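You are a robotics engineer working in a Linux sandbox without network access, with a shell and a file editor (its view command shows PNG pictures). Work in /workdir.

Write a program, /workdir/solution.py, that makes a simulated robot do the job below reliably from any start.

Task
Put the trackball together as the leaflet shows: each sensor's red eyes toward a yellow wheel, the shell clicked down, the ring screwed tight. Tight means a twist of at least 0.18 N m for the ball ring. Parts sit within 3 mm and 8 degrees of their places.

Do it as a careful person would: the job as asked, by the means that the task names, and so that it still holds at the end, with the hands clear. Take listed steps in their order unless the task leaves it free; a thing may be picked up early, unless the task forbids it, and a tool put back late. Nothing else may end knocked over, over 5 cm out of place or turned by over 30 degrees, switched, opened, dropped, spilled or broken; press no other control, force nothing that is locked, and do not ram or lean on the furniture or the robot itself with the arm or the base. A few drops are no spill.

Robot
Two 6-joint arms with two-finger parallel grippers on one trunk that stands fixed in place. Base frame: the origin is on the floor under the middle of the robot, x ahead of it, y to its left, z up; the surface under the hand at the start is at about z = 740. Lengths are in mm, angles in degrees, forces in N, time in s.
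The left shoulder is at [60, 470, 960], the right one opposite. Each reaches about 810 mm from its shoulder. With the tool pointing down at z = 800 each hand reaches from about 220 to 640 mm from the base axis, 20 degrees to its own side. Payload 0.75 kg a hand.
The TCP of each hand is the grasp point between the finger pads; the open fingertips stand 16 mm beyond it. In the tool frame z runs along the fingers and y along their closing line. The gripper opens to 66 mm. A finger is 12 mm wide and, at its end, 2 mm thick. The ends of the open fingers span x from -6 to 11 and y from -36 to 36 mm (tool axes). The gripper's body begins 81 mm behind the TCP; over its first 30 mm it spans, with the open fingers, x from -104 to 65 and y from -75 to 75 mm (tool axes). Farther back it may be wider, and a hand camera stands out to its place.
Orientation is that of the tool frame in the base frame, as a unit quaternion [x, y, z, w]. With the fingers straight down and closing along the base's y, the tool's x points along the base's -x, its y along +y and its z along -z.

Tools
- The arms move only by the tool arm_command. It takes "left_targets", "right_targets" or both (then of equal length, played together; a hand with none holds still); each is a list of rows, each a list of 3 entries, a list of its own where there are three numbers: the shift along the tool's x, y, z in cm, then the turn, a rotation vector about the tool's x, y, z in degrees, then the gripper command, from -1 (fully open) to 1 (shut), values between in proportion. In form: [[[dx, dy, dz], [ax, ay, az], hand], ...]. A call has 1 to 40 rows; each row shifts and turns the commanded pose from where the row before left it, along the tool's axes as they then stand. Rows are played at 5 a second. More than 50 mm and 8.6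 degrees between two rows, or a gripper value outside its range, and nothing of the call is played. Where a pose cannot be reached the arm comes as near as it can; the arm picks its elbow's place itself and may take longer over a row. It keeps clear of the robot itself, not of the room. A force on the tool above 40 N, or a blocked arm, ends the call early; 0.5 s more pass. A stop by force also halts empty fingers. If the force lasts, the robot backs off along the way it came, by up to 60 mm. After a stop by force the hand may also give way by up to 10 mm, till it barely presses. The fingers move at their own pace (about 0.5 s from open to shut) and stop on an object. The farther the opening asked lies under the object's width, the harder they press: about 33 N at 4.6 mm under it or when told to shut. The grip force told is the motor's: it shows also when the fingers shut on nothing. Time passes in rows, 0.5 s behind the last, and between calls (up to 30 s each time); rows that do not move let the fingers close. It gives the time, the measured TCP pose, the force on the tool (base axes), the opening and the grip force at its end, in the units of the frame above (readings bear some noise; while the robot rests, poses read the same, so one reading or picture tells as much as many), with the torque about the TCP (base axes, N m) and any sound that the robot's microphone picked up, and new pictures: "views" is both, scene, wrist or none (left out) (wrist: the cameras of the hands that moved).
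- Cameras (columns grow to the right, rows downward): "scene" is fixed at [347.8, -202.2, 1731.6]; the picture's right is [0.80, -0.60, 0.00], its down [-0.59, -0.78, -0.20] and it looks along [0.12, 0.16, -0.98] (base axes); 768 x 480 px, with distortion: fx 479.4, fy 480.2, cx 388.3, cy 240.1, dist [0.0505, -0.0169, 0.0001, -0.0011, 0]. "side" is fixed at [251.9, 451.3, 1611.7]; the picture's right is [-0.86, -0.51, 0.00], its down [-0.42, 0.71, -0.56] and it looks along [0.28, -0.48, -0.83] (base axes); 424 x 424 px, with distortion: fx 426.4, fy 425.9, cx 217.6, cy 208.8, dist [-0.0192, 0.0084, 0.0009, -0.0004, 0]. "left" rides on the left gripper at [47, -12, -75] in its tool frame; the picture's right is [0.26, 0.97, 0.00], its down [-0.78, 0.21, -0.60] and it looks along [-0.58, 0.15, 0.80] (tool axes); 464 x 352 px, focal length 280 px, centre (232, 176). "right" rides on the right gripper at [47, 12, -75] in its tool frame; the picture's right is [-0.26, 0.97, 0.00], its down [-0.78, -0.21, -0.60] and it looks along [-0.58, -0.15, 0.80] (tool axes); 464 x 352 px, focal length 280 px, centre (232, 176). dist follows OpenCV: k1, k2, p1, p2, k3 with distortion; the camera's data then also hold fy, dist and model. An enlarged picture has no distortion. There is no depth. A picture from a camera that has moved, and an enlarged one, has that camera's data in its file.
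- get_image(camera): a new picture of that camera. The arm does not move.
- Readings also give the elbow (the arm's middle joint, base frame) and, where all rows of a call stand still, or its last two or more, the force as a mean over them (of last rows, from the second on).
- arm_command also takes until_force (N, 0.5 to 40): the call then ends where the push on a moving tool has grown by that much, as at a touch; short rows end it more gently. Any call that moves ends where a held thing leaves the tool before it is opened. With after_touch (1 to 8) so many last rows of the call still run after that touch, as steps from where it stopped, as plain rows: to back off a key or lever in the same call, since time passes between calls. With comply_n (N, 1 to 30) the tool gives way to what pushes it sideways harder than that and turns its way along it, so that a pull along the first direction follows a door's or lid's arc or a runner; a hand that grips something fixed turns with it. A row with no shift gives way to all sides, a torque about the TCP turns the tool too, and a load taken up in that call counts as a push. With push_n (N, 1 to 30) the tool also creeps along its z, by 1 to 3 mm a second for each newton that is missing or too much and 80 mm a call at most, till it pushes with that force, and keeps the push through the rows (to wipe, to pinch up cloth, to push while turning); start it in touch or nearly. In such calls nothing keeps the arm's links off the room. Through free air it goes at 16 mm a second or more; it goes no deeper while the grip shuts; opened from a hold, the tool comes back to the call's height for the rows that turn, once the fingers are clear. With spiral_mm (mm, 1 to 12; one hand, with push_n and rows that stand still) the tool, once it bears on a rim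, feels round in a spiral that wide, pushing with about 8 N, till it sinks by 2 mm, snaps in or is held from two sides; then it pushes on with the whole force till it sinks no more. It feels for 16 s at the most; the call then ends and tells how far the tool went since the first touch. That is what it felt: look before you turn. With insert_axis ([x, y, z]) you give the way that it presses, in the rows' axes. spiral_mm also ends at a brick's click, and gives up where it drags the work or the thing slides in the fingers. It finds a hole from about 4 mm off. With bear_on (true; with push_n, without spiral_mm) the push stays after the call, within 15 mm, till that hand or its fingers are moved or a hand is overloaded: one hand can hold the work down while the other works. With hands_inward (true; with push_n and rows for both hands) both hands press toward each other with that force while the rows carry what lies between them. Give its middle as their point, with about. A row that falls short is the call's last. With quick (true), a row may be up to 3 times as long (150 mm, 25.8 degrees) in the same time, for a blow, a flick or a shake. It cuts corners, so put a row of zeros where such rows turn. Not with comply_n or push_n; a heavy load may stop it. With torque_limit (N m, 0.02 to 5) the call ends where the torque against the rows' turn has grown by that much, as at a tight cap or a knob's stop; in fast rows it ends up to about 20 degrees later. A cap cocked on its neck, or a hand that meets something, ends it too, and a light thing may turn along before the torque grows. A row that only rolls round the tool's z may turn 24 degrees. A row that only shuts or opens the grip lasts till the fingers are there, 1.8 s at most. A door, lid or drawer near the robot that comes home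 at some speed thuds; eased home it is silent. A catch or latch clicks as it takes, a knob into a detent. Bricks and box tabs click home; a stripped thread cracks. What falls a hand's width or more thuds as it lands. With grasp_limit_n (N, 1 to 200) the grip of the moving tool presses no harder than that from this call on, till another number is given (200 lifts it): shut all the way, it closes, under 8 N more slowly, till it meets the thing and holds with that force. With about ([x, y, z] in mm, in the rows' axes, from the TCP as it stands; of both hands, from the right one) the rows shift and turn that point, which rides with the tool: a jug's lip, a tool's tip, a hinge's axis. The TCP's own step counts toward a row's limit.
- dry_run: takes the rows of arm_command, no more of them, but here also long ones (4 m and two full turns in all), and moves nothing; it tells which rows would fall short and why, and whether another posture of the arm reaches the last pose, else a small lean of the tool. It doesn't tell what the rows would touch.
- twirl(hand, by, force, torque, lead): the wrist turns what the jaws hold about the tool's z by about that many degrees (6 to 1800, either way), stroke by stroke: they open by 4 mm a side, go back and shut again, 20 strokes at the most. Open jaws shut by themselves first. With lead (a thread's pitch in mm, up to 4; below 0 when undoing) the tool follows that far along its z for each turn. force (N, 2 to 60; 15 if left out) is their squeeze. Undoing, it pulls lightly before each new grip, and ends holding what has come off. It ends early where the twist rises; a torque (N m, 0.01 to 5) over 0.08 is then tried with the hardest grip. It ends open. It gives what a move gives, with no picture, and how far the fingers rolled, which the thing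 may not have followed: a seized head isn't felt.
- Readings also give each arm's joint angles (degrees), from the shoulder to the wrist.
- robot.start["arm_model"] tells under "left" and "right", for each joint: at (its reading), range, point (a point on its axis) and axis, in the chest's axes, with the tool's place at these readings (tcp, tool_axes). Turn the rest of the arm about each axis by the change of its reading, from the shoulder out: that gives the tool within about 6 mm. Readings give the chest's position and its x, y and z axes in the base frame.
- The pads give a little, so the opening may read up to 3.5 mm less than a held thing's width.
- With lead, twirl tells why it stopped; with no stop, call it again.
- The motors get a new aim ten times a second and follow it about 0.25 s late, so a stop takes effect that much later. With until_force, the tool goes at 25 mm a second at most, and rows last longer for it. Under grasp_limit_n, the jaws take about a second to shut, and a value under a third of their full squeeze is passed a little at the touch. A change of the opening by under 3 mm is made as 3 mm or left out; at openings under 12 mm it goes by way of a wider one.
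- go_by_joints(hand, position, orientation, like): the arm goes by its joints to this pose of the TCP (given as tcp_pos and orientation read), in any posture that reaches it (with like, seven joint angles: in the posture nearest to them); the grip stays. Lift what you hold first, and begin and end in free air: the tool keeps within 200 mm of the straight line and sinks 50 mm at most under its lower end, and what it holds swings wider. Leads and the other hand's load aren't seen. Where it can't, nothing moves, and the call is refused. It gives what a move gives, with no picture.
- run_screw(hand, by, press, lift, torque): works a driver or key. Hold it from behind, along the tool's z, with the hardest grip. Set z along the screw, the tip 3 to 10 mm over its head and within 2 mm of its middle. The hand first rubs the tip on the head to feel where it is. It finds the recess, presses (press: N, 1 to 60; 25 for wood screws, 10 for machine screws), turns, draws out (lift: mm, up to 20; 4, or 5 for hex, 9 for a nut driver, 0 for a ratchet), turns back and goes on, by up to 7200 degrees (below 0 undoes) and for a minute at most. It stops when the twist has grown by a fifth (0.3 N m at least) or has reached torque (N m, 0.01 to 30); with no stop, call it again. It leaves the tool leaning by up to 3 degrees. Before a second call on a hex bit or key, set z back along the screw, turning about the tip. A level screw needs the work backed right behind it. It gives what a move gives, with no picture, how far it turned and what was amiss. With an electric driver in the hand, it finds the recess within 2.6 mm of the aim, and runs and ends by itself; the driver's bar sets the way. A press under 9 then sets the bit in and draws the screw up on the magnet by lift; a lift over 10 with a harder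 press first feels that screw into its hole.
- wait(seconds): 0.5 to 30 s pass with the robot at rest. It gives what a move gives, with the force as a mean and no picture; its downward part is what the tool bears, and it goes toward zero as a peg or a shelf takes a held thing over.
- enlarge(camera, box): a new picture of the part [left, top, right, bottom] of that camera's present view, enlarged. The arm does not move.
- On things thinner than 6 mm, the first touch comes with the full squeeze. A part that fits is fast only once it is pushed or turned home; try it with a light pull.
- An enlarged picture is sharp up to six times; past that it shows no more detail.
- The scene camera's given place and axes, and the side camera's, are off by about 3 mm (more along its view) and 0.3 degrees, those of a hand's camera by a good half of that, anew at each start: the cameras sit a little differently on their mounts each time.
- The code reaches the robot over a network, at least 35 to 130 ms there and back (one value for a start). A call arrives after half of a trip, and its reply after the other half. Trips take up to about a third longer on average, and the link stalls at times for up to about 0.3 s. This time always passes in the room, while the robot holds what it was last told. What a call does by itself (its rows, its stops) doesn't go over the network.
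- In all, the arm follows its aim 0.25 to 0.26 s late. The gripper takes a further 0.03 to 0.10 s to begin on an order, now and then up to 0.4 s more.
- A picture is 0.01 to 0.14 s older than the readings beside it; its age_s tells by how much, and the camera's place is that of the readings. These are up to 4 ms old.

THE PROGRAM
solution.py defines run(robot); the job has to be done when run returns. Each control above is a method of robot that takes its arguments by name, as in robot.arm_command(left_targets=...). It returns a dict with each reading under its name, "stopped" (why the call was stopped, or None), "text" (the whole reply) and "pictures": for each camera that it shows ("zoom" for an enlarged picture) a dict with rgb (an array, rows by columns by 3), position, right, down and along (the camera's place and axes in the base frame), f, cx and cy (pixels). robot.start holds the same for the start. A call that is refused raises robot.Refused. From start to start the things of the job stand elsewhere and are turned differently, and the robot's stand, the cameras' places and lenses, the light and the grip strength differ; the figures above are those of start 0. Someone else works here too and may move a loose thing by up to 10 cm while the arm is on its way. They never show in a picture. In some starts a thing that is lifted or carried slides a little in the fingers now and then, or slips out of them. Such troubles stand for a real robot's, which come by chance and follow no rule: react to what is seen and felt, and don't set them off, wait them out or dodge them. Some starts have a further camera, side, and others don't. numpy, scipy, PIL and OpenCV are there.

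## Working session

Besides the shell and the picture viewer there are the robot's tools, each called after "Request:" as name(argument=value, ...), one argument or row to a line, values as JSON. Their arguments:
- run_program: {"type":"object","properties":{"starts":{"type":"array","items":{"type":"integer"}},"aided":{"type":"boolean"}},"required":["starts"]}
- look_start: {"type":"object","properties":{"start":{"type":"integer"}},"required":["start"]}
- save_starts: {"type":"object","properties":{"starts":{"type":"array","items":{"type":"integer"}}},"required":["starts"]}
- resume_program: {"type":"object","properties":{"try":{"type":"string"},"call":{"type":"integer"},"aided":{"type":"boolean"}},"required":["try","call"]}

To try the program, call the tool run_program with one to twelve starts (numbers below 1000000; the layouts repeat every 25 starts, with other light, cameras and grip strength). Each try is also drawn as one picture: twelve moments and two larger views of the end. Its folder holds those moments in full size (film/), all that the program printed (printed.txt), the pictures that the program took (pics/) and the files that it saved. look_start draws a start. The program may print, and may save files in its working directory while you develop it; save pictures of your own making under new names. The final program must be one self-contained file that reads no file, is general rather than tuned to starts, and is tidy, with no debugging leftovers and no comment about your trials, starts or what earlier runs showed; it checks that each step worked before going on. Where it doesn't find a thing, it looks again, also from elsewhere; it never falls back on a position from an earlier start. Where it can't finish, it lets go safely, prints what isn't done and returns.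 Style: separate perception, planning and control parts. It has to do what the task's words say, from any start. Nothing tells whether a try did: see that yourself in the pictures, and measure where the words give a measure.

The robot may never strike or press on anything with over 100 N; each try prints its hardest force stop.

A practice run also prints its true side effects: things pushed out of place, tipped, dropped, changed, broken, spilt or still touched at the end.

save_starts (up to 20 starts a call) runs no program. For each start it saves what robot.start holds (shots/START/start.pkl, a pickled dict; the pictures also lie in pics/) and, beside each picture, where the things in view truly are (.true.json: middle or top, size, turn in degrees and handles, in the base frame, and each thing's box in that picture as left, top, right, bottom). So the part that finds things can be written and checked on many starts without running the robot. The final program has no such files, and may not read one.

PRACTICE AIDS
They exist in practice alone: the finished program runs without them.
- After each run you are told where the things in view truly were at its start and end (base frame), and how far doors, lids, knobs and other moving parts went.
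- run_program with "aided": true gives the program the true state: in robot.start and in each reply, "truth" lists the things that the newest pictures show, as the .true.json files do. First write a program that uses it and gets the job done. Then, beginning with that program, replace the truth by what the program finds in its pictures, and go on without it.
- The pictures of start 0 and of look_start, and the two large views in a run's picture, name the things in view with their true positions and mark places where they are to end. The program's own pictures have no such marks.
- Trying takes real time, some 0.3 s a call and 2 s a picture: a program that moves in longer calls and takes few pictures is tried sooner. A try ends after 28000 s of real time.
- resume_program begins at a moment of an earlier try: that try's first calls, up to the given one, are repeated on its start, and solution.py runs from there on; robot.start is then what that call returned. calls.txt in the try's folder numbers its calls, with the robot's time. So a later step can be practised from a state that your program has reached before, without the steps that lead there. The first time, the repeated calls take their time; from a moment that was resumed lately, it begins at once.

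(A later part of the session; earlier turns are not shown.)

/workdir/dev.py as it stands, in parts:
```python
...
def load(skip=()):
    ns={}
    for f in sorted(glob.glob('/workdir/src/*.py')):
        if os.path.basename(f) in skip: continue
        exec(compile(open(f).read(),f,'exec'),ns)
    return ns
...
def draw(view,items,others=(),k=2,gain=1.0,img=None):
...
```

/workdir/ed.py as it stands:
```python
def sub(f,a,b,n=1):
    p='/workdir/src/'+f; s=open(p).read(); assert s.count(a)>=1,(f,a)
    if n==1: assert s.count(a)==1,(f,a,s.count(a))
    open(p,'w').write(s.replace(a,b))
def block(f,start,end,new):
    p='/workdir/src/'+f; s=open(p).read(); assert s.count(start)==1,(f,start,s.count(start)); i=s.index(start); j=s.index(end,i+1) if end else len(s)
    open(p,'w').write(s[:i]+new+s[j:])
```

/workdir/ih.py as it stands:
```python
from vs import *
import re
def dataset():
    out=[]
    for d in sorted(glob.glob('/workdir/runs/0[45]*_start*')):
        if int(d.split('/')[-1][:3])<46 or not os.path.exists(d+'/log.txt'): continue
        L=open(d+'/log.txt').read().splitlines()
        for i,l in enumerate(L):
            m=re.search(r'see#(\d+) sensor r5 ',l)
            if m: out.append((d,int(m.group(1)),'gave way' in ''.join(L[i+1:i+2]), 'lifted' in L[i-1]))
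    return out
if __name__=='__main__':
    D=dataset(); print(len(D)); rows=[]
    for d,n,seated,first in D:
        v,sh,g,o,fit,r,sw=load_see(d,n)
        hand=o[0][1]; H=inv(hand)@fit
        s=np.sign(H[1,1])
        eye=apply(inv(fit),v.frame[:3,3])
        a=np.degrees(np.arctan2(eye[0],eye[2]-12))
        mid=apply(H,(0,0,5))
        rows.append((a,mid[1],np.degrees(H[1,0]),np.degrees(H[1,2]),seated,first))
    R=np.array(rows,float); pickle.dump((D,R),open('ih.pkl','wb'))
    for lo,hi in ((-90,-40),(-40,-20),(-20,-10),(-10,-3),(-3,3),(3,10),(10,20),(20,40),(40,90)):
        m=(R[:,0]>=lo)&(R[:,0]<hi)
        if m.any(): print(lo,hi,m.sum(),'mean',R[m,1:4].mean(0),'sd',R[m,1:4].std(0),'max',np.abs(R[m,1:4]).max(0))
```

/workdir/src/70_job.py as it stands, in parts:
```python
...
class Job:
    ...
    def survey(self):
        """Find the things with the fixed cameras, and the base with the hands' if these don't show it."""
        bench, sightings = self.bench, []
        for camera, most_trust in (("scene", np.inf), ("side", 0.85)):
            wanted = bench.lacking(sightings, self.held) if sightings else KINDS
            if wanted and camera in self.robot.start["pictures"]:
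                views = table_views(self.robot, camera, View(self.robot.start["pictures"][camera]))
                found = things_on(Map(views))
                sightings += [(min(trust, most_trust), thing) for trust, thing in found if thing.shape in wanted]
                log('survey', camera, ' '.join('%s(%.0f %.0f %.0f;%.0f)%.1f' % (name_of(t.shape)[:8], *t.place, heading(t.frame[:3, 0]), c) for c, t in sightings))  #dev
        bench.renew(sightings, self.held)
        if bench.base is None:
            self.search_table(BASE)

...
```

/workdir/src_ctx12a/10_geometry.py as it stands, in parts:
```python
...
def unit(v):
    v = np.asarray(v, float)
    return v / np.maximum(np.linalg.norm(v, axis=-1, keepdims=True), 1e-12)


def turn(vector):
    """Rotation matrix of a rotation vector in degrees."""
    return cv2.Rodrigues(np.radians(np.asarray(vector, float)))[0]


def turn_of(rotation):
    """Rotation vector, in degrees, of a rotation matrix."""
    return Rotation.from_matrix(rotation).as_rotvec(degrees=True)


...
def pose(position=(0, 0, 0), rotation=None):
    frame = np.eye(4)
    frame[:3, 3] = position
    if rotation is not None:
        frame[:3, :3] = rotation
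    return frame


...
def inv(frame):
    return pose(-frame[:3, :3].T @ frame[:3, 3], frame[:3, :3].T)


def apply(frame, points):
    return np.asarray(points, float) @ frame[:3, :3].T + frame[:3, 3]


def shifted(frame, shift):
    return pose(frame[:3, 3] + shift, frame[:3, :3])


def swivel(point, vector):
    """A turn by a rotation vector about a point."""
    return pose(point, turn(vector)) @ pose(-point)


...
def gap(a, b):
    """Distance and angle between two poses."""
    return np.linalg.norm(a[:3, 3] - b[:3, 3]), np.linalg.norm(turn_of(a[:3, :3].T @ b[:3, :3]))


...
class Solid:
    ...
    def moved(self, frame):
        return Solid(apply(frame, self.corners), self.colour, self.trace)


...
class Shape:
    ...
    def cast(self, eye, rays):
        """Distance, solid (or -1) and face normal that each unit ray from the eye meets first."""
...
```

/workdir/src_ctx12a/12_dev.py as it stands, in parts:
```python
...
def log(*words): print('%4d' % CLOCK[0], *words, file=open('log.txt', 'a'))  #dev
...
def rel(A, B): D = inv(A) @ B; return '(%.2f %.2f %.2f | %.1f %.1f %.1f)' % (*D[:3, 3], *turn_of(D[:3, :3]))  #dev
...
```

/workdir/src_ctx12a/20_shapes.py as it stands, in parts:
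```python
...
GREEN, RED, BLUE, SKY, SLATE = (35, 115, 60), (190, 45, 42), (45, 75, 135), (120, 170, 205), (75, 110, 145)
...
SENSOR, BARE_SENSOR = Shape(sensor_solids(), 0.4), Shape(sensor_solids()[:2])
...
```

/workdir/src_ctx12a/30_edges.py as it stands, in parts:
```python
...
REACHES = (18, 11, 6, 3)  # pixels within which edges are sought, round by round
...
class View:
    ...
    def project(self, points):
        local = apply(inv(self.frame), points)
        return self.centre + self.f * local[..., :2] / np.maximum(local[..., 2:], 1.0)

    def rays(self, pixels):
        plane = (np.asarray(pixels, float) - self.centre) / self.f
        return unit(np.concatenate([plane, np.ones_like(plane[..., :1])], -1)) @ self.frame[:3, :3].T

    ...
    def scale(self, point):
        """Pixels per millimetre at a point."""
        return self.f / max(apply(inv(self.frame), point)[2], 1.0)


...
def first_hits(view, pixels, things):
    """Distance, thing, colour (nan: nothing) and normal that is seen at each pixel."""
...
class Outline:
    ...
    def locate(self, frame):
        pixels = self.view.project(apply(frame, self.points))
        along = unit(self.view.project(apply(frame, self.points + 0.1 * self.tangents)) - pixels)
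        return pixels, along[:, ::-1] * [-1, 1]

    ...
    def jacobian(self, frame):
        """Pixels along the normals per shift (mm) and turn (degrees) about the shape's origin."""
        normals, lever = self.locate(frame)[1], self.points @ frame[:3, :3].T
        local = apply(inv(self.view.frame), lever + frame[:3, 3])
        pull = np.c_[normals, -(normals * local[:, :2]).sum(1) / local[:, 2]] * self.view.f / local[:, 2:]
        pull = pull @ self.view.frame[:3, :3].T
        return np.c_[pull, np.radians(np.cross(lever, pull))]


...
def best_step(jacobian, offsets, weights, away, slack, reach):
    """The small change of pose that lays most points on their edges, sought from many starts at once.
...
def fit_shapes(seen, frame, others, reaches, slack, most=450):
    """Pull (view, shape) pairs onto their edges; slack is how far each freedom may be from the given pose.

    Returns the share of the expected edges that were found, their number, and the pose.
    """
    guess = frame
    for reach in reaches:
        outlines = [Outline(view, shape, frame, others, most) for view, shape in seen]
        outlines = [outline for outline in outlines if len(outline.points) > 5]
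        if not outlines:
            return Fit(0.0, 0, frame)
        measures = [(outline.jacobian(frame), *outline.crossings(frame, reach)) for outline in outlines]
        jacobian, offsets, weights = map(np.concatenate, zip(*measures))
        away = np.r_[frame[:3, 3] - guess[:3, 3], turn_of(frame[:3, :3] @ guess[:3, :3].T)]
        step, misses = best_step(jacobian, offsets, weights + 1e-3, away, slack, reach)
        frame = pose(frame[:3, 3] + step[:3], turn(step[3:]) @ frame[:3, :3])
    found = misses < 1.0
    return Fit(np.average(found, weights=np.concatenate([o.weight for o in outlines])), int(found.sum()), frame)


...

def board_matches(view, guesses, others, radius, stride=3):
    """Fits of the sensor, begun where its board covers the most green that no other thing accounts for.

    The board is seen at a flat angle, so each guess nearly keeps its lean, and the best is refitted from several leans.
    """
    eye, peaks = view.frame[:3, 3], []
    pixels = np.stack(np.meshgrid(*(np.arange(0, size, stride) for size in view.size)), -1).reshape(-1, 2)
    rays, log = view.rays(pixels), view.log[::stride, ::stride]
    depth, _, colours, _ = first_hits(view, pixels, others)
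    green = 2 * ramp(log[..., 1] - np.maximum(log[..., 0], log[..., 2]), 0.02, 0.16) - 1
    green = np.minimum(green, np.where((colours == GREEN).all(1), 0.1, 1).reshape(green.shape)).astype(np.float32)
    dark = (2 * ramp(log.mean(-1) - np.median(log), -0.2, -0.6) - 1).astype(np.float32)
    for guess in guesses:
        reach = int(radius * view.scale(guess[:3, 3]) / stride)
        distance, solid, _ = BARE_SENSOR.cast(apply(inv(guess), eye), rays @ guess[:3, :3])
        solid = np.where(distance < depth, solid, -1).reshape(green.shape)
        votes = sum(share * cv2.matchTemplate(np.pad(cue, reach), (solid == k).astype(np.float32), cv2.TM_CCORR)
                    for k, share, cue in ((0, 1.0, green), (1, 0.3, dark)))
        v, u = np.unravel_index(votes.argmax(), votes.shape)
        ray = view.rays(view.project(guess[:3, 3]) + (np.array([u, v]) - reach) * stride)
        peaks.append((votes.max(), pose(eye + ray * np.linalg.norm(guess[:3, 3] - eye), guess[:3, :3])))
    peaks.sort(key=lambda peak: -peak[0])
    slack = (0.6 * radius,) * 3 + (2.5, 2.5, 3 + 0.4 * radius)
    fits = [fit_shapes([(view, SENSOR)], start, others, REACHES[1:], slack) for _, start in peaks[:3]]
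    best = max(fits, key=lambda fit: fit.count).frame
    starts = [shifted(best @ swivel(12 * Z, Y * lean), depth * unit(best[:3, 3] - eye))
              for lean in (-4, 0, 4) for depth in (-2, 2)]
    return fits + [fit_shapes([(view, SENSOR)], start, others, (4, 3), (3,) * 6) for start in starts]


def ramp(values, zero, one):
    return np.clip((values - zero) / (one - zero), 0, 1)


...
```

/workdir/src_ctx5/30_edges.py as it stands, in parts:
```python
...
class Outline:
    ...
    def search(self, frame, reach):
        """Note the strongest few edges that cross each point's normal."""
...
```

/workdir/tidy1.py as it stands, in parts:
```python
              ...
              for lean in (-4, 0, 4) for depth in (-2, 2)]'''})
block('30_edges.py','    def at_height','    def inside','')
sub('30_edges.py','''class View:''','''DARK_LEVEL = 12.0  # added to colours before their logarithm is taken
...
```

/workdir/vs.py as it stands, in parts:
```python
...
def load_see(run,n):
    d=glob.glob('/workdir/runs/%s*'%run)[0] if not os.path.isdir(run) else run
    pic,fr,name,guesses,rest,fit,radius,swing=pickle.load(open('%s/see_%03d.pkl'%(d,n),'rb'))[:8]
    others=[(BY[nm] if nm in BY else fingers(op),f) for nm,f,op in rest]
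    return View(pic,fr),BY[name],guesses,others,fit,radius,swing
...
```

View /workdir/v/see.jpg

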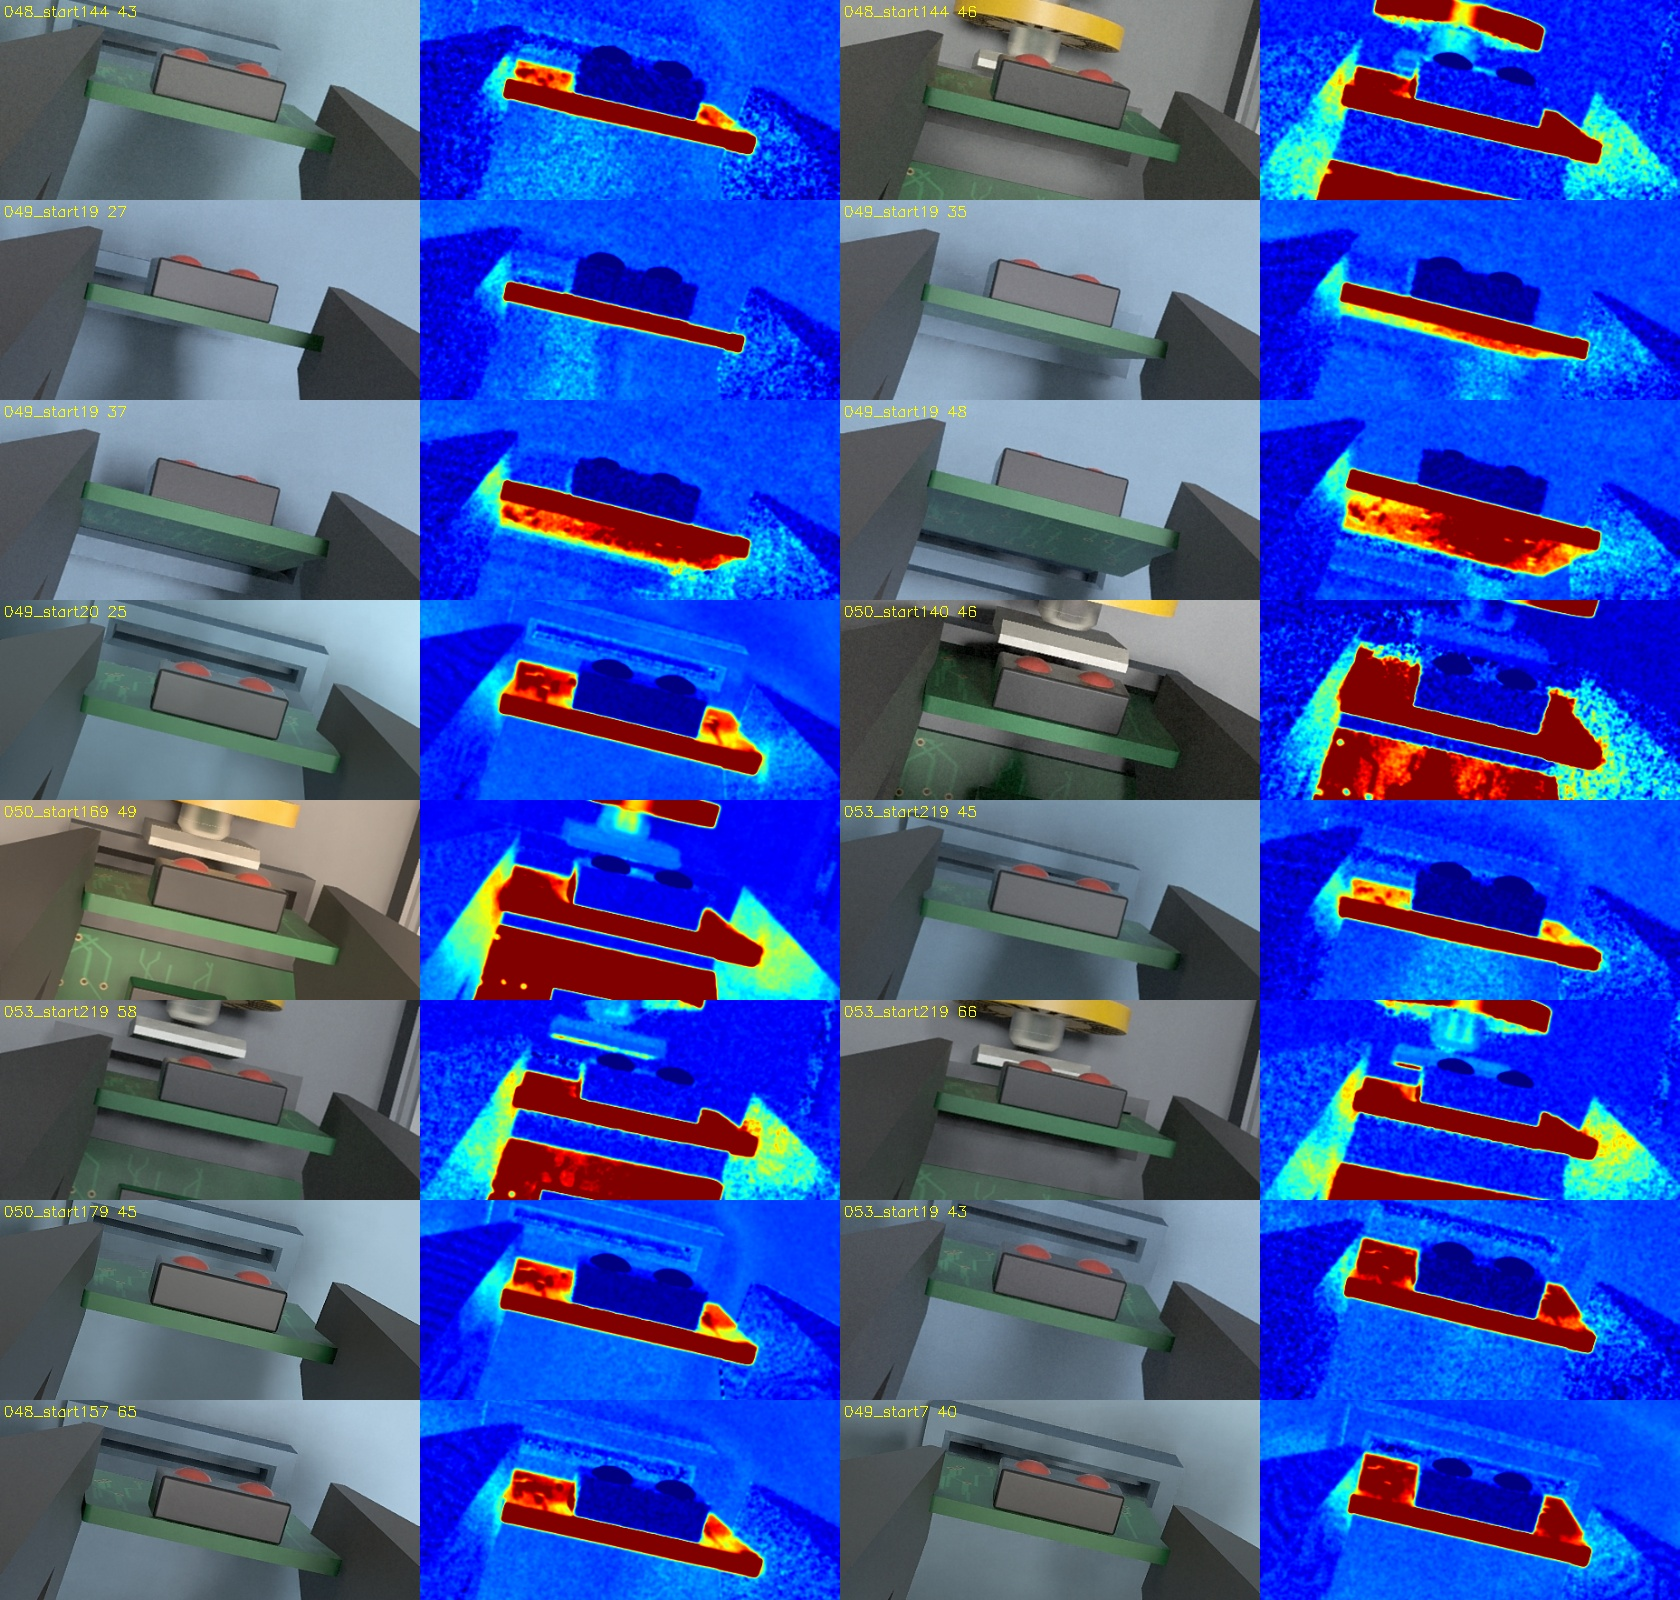

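```bash
cd /workdir; export OMP_NUM_THREADS=1 OPENBLAS_NUM_THREADS=1; python - <<'E'
from ed import *
sub('30_edges.py','''        """Pixels along the normals per shift (mm) and turn (degrees) about the shape's origin."""
        normals, lever = self.locate(frame)[1], self.points @ frame[:3, :3].T
        local = apply(inv(self.view.frame), lever + frame[:3, 3])
        pull = np.c_[normals, -(normals * local[:, :2]).sum(1) / local[:, 2]] * self.view.f / local[:, 2:]
        pull = pull @ self.view.frame[:3, :3].T
        return np.c_[pull, np.radians(np.cross(lever, pull))]
''','''        """Pixels along the normals per shift (mm) and turn (degrees) in the shape's own axes."""
        normals, seen = self.locate(frame)[1], inv(self.view.frame) @ frame
        local = apply(seen, self.points)
        pull = np.c_[normals, -(normals * local[:, :2]).sum(1) / local[:, 2]] * self.view.f / local[:, 2:]
        pull = pull @ seen[:3, :3]
        return np.c_[pull, np.radians(np.cross(self.points, pull))]
''')
sub('30_edges.py','''        away = np.r_[frame[:3, 3] - guess[:3, 3], turn_of(frame[:3, :3] @ guess[:3, :3].T)]
        step, misses = best_step(jacobian, offsets, weights + 1e-3, away, slack, reach)
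        frame = pose(frame[:3, 3] + step[:3], turn(step[3:]) @ frame[:3, :3])
''','''        moved = inv(guess) @ frame
        away = np.r_[moved[:3, 3], turn_of(moved[:3, :3])]
        step, misses = best_step(jacobian, offsets, weights + 1e-3, away, slack, reach)
        frame = frame @ pose(step[:3], turn(step[3:]))
''')
block('30_edges.py','def board_matches(','def ramp(','''class Greenery:
    """Where a view shows green that no other thing accounts for, and how well a sensor's board covers that."""

    STRIDE = 3

    def __init__(self, view, others):
        self.view, self.eye = view, view.frame[:3, 3]
        pixels = np.stack(np.meshgrid(*(np.arange(0, size, self.STRIDE) for size in view.size)), -1).reshape(-1, 2)
        self.rays, log = view.rays(pixels), view.log[::self.STRIDE, ::self.STRIDE]
        self.depth, _, colours, _ = first_hits(view, pixels, others)
        excess = log[..., 1] - (log[..., 0] + log[..., 2]) / 2
        green = ramp(excess - np.percentile(excess, 40), 0.03, 0.15) * ramp(log[..., 0] - log[..., 1], 0.2, 0.1)
        most = np.where((colours == GREEN).all(1), 0.1, 1).reshape(green.shape)
        dark = ramp(log.mean(-1) - np.median(log), -0.2, -0.6)
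        self.cues = np.float32([np.minimum(2 * green - 1, most), 0.3 * (2 * dark - 1)])

    def masks(self, frame):
        """Where the board shows, and where the block."""
        distance, solid, _ = BARE_SENSOR.cast(apply(inv(frame), self.eye), self.rays @ frame[:3, :3])
        return np.float32([(distance < self.depth) & (solid == k) for k in (0, 1)]).reshape(self.cues.shape)

    def cover(self, frame):
        return (self.masks(frame)[0] * self.cues[0]).sum()

    def slide(self, frame, radius):
        """The best cover within that radius across the line of sight, and its pose."""
        place = frame[:3, 3]
        reach = int(radius * self.view.scale(place) / self.STRIDE)
        votes = sum(cv2.matchTemplate(np.pad(cue, reach), mask, cv2.TM_CCORR)
                    for cue, mask in zip(self.cues, self.masks(frame)))
        v, u = np.unravel_index(votes.argmax(), votes.shape)
        ray = self.view.rays(self.view.project(place) + (np.array([u, v]) - reach) * self.STRIDE)
        return votes.max(), pose(self.eye + ray * np.linalg.norm(place - self.eye), frame[:3, :3])


def board_matches(view, guesses, others, radius):
    """Fits of the sensor. Seen at a flat angle, its edges hardly tell its lean, so the green area has to."""
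    greenery = Greenery(view, others)
    peaks = sorted((greenery.slide(guess, radius) for guess in guesses), key=lambda peak: -peak[0])
    slack = (0.6 * radius,) * 3 + (2.5, 1.0, 3 + 0.4 * radius)
    fits = [fit_shapes([(view, SENSOR)], start, others, REACHES[1:], slack) for _, start in peaks[:3]]
    best = max(fits, key=lambda fit: fit.count).frame
    leaned = max((best @ swivel(12 * Z, Y * lean) for lean in range(-14, 15)), key=greenery.cover)
    starts = [shifted(frame, depth * unit(best[:3, 3] - greenery.eye)) for frame in (best, leaned) for depth in (-2, 0, 2)]
    fits += [fit_shapes([(view, SENSOR)], start, others, (4, 3), (3, 3, 3, 3, 0.7, 3)) for start in starts]
    covers = np.array([greenery.cover(fit.frame) for fit in fits])
    return [fit for fit, cover in zip(fits, covers) if cover >= covers.max() - 0.07 * abs(covers.max())]


''')
E
cat > ih5.py <<'E'
from ih import *
def all_looks():
    out=[]
    for d in sorted(glob.glob('/workdir/runs/0[45]*_start*')):
        if int(d.split('/')[-1][:3])<46 or not os.path.exists(d+'/log.txt'): continue
        for l in open(d+'/log.txt'):
            m=re.search(r'see#(\d+) sensor r(\d+) s([\d.]+) l([\d.]+)',l)
            if m: out.append((d,int(m.group(1)),int(m.group(2)),float(m.group(3)),float(m.group(4))))
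    return out
def view_angle(v,F):
    eye=apply(inv(F),v.frame[:3,3]); return np.degrees(np.arctan2(eye[0],eye[2]-12))
def redo(d,n):
    v,sh,g,o,fit,r,sw=load_see(d,n); box={}
    NS['note']=lambda view,shape,guesses,others,f,radius,swing,text: box.update(f=f,t=text)
    ok=locate(v,sh,g,o,r,least_score=0.6 if r==4 else 0.5)
    return v,g,o,fit,box['f'],box['t'],ok is not None
if __name__=='__main__':
    radii=list(map(int,sys.argv[2:])); res=[]; t=time.time()
    for d,n,r,s,l in all_looks():
        if r not in radii or (('048_start1' in d and d[-3:] in('155','157','145') or '049' in d) and n>70): continue
        v,g,o,old,f,txt,ok=redo(d,n)
        res.append(dict(d=d,n=n,r=r,s0=s,l0=l,old=old,new=f.frame,s=f.score,txt=txt,ok=ok,hand=o[0][1],a0=view_angle(v,old),a=view_angle(v,f.frame),g=g[0]))
    pickle.dump(res,open(sys.argv[1],'wb')); print(len(res),time.time()-t)
E
cat > ih6.py <<'E'
from ih5 import *
res=pickle.load(open(sys.argv[1],'rb'))
for r in sorted({x['r'] for x in res}):
    X_=[x for x in res if x['r']==r]
    print('radius',r,len(X_),'not ok',sum(not x['ok'] for x in X_),'old low',sum(x['s0']<(0.6 if r==4 else .56) for x in X_),'score pct',np.percentile([x['s'] for x in X_],[1,5,25,50]),'old',np.percentile([x['s0'] for x in X_],[1,5,25,50]))
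    for key in ('old','new'):
        if r==5:
            M=np.array([[apply(inv(x['hand'])@x[key],(0,0,5))[1],*np.degrees((inv(x['hand'])@x[key])[1,[0,2]])] for x in X_]); print('  ',key,'mean',M.mean(0),'sd',M.std(0),'max',np.abs(M).max(0))
        if r==4:
            M=np.array([[*(inv(x['g'])@x[key])[:3,3],*turn_of((inv(x['g'])@x[key])[:3,:3])] for x in X_ if x['s0']>=0.6]); print('  ',key,'mean',M.mean(0),'sd',M.std(0),'max',np.abs(M).max(0))
        if r in(6,18):
            M=np.array([[x[key][2,3],*np.degrees(x[key][2,:2])] for x in X_ if x['s0']>=0.56]); print('  ',key,'median',np.median(M,0),'sd',M.std(0),'p95',np.percentile(np.abs(M-np.median(M,0)),95,axis=0))
    for x in X_:
        dd,aa=gap(x['old'],x['new'])
        if (dd>float(sys.argv[2]) or aa>float(sys.argv[3]) or not x['ok']): print('    ',x['d'].split('/')[-1],x['n'],'ok' if x['ok'] else 'NO','s %.2f->%s'%(x['s0'],x['txt']),'a %.0f->%.0f'%(x['a0'],x['a']),rel(x['old'],x['new']))
E
python ih5.py r5.pkl 5; python ih6.py r5.pkl 2 3.5
```

```text
305 203.01638269424438
radius 5 305 not ok 6 old low 2 score pct [0.54 0.64 0.73 0.79] old [0.6  0.66 0.75 0.79]
   old mean [ 0.03 -0.1  -0.88] sd [0.24 0.59 1.27] max [2.11 3.11 6.37]
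   new mean [ 0.01 -0.11 -0.81] sd [0.22 0.59 1.26] max [1.43 3.33 6.31]
     046_start116 42 ok s 0.68->s0.65 l0.83 /8 a 27->22 (-0.96 -0.22 0.12 | -1.0 4.9 0.5)
     048_start144 43 ok s 0.91->s0.76 l0.86 /4 a -1->7 (1.48 0.06 0.96 | 0.1 -7.2 -0.1)
     048_start144 46 ok s 0.76->s0.82 l0.80 /8 a 2->7 (0.99 0.02 0.00 | 0.1 -4.7 -0.0)
     048_start157 65 ok s 0.90->s0.72 l0.87 /8 a -1->10 (2.21 0.42 -0.13 | 1.6 -10.8 -0.2)
     049_start19 33 ok s 0.92->s0.80 l0.76 /5 a -0->-3 (-0.58 1.80 0.80 | 2.0 2.8 0.1)
     049_start19 35 ok s 0.92->s0.96 l0.78 /5 a -0->-4 (-0.73 0.71 -3.22 | 2.9 3.6 0.1)
     049_start19 37 ok s 0.93->s0.82 l0.92 /5 a 1->-6 (-1.41 0.18 3.12 | 1.1 6.9 0.0)
     049_start19 39 ok s 0.97->s0.93 l0.94 /8 a -1->-8 (-1.51 0.74 -0.74 | 3.6 7.3 0.3)
     049_start19 41 ok s 0.96->s0.84 l0.89 /8 a -1->-8 (-1.52 0.42 -1.74 | 3.9 7.4 0.3)
     049_start19 44 ok s 0.97->s0.86 l0.96 /8 a -1->-11 (-2.15 0.54 0.91 | 2.9 10.3 0.5)
     049_start19 48 ok s 0.98->s0.91 l0.86 /9 a -1->-12 (-2.40 0.46 1.98 | 0.7 11.5 0.1)
     049_start19 52 ok s 0.89->s0.87 l0.91 /9 a -1->-14 (-2.80 0.97 5.41 | 0.5 13.5 0.1)
     049_start20 25 ok s 0.92->s0.70 l0.86 /8 a -1->11 (2.34 -0.19 -0.00 | -1.7 -11.5 0.2)
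     049_start20 29 ok s 0.88->s0.70 l0.93 /8 a 1->11 (1.97 -0.00 -0.49 | -0.1 -9.7 -0.0)
     049_start7 40 ok s 0.67->s0.63 l0.87 /5 a 8->13 (1.11 -0.17 0.42 | -1.7 -5.1 0.3)
     049_start7 42 ok s 0.68->s0.70 l0.88 /9 a 9->13 (1.04 -0.19 0.97 | -2.4 -4.3 0.5)
     050_start133 54 NO s 0.64->s0.54 l0.72 /4 a 28->29 (-0.04 0.36 -0.56 | 1.8 -1.4 -0.9)
     050_start137 47 ok s 0.69->s0.66 l0.76 /9 a 27->33 (1.26 0.16 0.19 | 0.5 -5.9 -0.4)
     050_start138 50 NO s 0.67->s0.54 l0.92 /6 a 18->21 (0.09 0.25 -1.40 | 2.0 -2.9 -0.8)
     050_start140 36 ok s 0.66->s0.57 l0.90 /4 a -34->-40 (-1.06 -0.12 0.09 | -0.6 5.4 -0.4)
     050_start140 45 ok s 0.66->s0.64 l0.62 /7 a 12->16 (1.14 0.30 0.67 | 0.5 -4.8 -0.2)
     050_start140 46 ok s 0.75->s0.60 l0.89 /9 a 6->17 (2.49 0.09 1.02 | -0.3 -11.7 0.0)
     050_start145 37 ok s 0.62->s0.65 l0.70 /8 a 28->32 (0.84 0.10 -0.11 | 0.5 -4.4 -0.3)
     050_start145 47 NO s 0.62->s0.55 l0.73 /6 a 20->24 (0.17 -0.55 -0.95 | -1.6 -3.7 0.5)
     050_start155 41 ok s 0.72->s0.73 l0.74 /9 a 32->33 (-0.15 -0.68 -0.57 | -3.2 -1.0 2.0)
     050_start155 55 NO s 0.73->s0.48 l0.96 /7 a -41->-50 (-1.04 -0.00 -0.67 | -0.2 9.0 -0.2)
     050_start169 49 ok s 0.83->s0.76 l0.78 /8 a 1->8 (1.55 -0.06 -0.07 | 0.4 -7.6 -0.1)
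     050_start169 51 ok s 0.88->s0.79 l0.82 /9 a -1->8 (1.84 -0.03 -0.81 | 0.3 -8.8 -0.1)
     050_start169 54 ok s 0.83->s0.71 l0.89 /9 a 1->9 (1.60 0.05 0.03 | 0.8 -7.9 -0.1)
     050_start170 37 ok s 0.64->s0.66 l0.75 /8 a 26->29 (0.90 0.39 0.34 | 1.4 -3.6 -0.8)
     050_start170 46 ok s 0.63->s0.61 l0.82 /7 a 11->16 (1.10 0.29 0.15 | 1.2 -5.1 -0.3)
     050_start170 47 ok s 0.71->s0.65 l0.66 /8 a 7->12 (0.84 0.02 -1.49 | 0.1 -5.1 -0.0)
     050_start179 45 ok s 0.92->s0.73 l0.88 /8 a -1->10 (2.17 -0.05 0.31 | 0.0 -10.6 0.0)
     050_start179 59 ok s 0.84->s0.61 l0.98 /5 a -28->-30 (-1.43 -0.46 1.85 | -0.8 2.1 -0.5)
     053_start19 43 ok s 0.86->s0.75 l0.94 /8 a 0->13 (2.49 0.56 -0.25 | 2.7 -12.2 -0.3)
     053_start19 47 ok s 0.68->s0.67 l0.92 /9 a 8->13 (0.95 0.36 0.30 | 1.4 -4.5 -0.3)
     053_start19 57 ok s 0.88->s0.57 l0.92 /5 a -25->-31 (-1.50 -0.31 0.47 | -1.8 6.4 -1.1)
     053_start219 38 NO s 0.48->s0.50 l0.87 /2 a -38->-37 (-0.87 0.08 1.38 | 0.2 -1.2 0.2)
     053_start219 45 ok s 0.91->s0.78 l0.78 /8 a -1->7 (1.47 -0.32 0.14 | -2.3 -7.1 0.2)
     053_start219 48 ok s 0.88->s0.72 l0.80 /8 a -1->6 (1.42 -1.84 -2.02 | 0.2 -6.8 -0.1)
     053_start219 50 ok s 0.87->s0.76 l0.81 /8 a 1->6 (1.15 -0.11 -0.86 | -3.5 -5.6 0.2)
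     053_start219 52 ok s 0.83->s0.74 l0.91 /9 a 0->8 (1.44 -0.12 -2.28 | 1.5 -7.1 -0.2)
     053_start219 55 ok s 0.85->s0.76 l0.80 /7 a 0->6 (1.10 -0.13 -1.43 | -3.0 -5.3 0.2)
     053_start219 58 ok s 0.92->s0.75 l0.88 /7 a -1->6 (1.33 0.62 1.53 | 0.2 -6.4 -0.1)
     053_start219 60 ok s 0.86->s0.77 l0.82 /8 a 2->6 (0.88 0.62 1.98 | -0.1 -3.9 -0.0)
     053_start219 62 ok s 0.86->s0.77 l0.83 /5 a 1->6 (1.05 0.57 2.01 | 0.7 -4.9 -0.1)
     053_start219 64 ok s 0.90->s0.76 l0.83 /8 a 0->6 (1.12 -0.03 -1.93 | -2.9 -5.5 0.2)
     053_start219 66 ok s 0.90->s0.79 l0.82 /5 a 1->5 (1.00 0.25 1.90 | 1.7 -4.8 -0.1)
     053_start219 67 ok s 0.90->s0.74 l0.91 /8 a -1->6 (1.27 -0.53 -2.04 | -0.9 -6.0 0.0)
     053_start219 77 NO s 0.56->s0.55 l0.76 /8 a 27->34 (0.97 -0.03 -0.54 | 0.2 -6.5 -0.1)
     053_start44 45 ok s 0.71->s0.69 l0.83 /8 a 25->31 (0.88 -0.07 -0.91 | -0.4 -6.6 0.2)
     053_start44 55 ok s 0.89->s0.61 l0.97 /4 a -55->-59 (-1.96 -0.33 0.87 | -1.4 3.8 -1.9)
```

```bash
cd /workdir; export OMP_NUM_THREADS=1 OPENBLAS_NUM_THREADS=1; cat > ih7.py <<'E'
from ih5 import *
res={(x['d'].split('/')[-1].replace('start',''),x['n']):x for x in pickle.load(open(sys.argv[1],'rb'))}
out=[]
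for a in sys.argv[2:]:
    d,n=a.split(':'); x=res[(d,int(n))]
    v,sh,g,o,fit,r,sw=load_see(x['d'],int(n))
    G=Greenery(v,o); gi=cv2.resize(np.repeat(((G.cues[0]+1)*127).astype(np.uint8)[...,None],3,2),(464,352),interpolation=cv2.INTER_NEAREST)
    ims=[draw(v,[(sh,x['old'])],o,k=0.6,gain=1.6),draw(v,[(sh,x['new'])],o,k=0.6,gain=1.6),draw(v,[(sh,x['new'])],o,k=0.6,img=gi)]
    cv2.putText(ims[0],a,(3,16),0,0.55,(0,255,255),1); cv2.putText(ims[2],'%.0f %.0f'%(G.cover(x['old']),G.cover(x['new'])),(3,16),0,0.55,(0,255,255),1); out+=ims
while len(out)%6: out.append(np.zeros_like(out[0]))
cv2.imwrite('v/see.jpg',np.vstack([np.hstack(out[i:i+6]) for i in range(0,len(out),6)]))
E
python ih7.py r5.pkl 050_155:55 053_19:57 053_44:55 050_179:59 050_137:47 053_44:45 046_116:42 050_140:36 050_133:54 053_219:38 053_219:77 053_219:48 050_170:37 050_145:47
```

```text
(no output)
```

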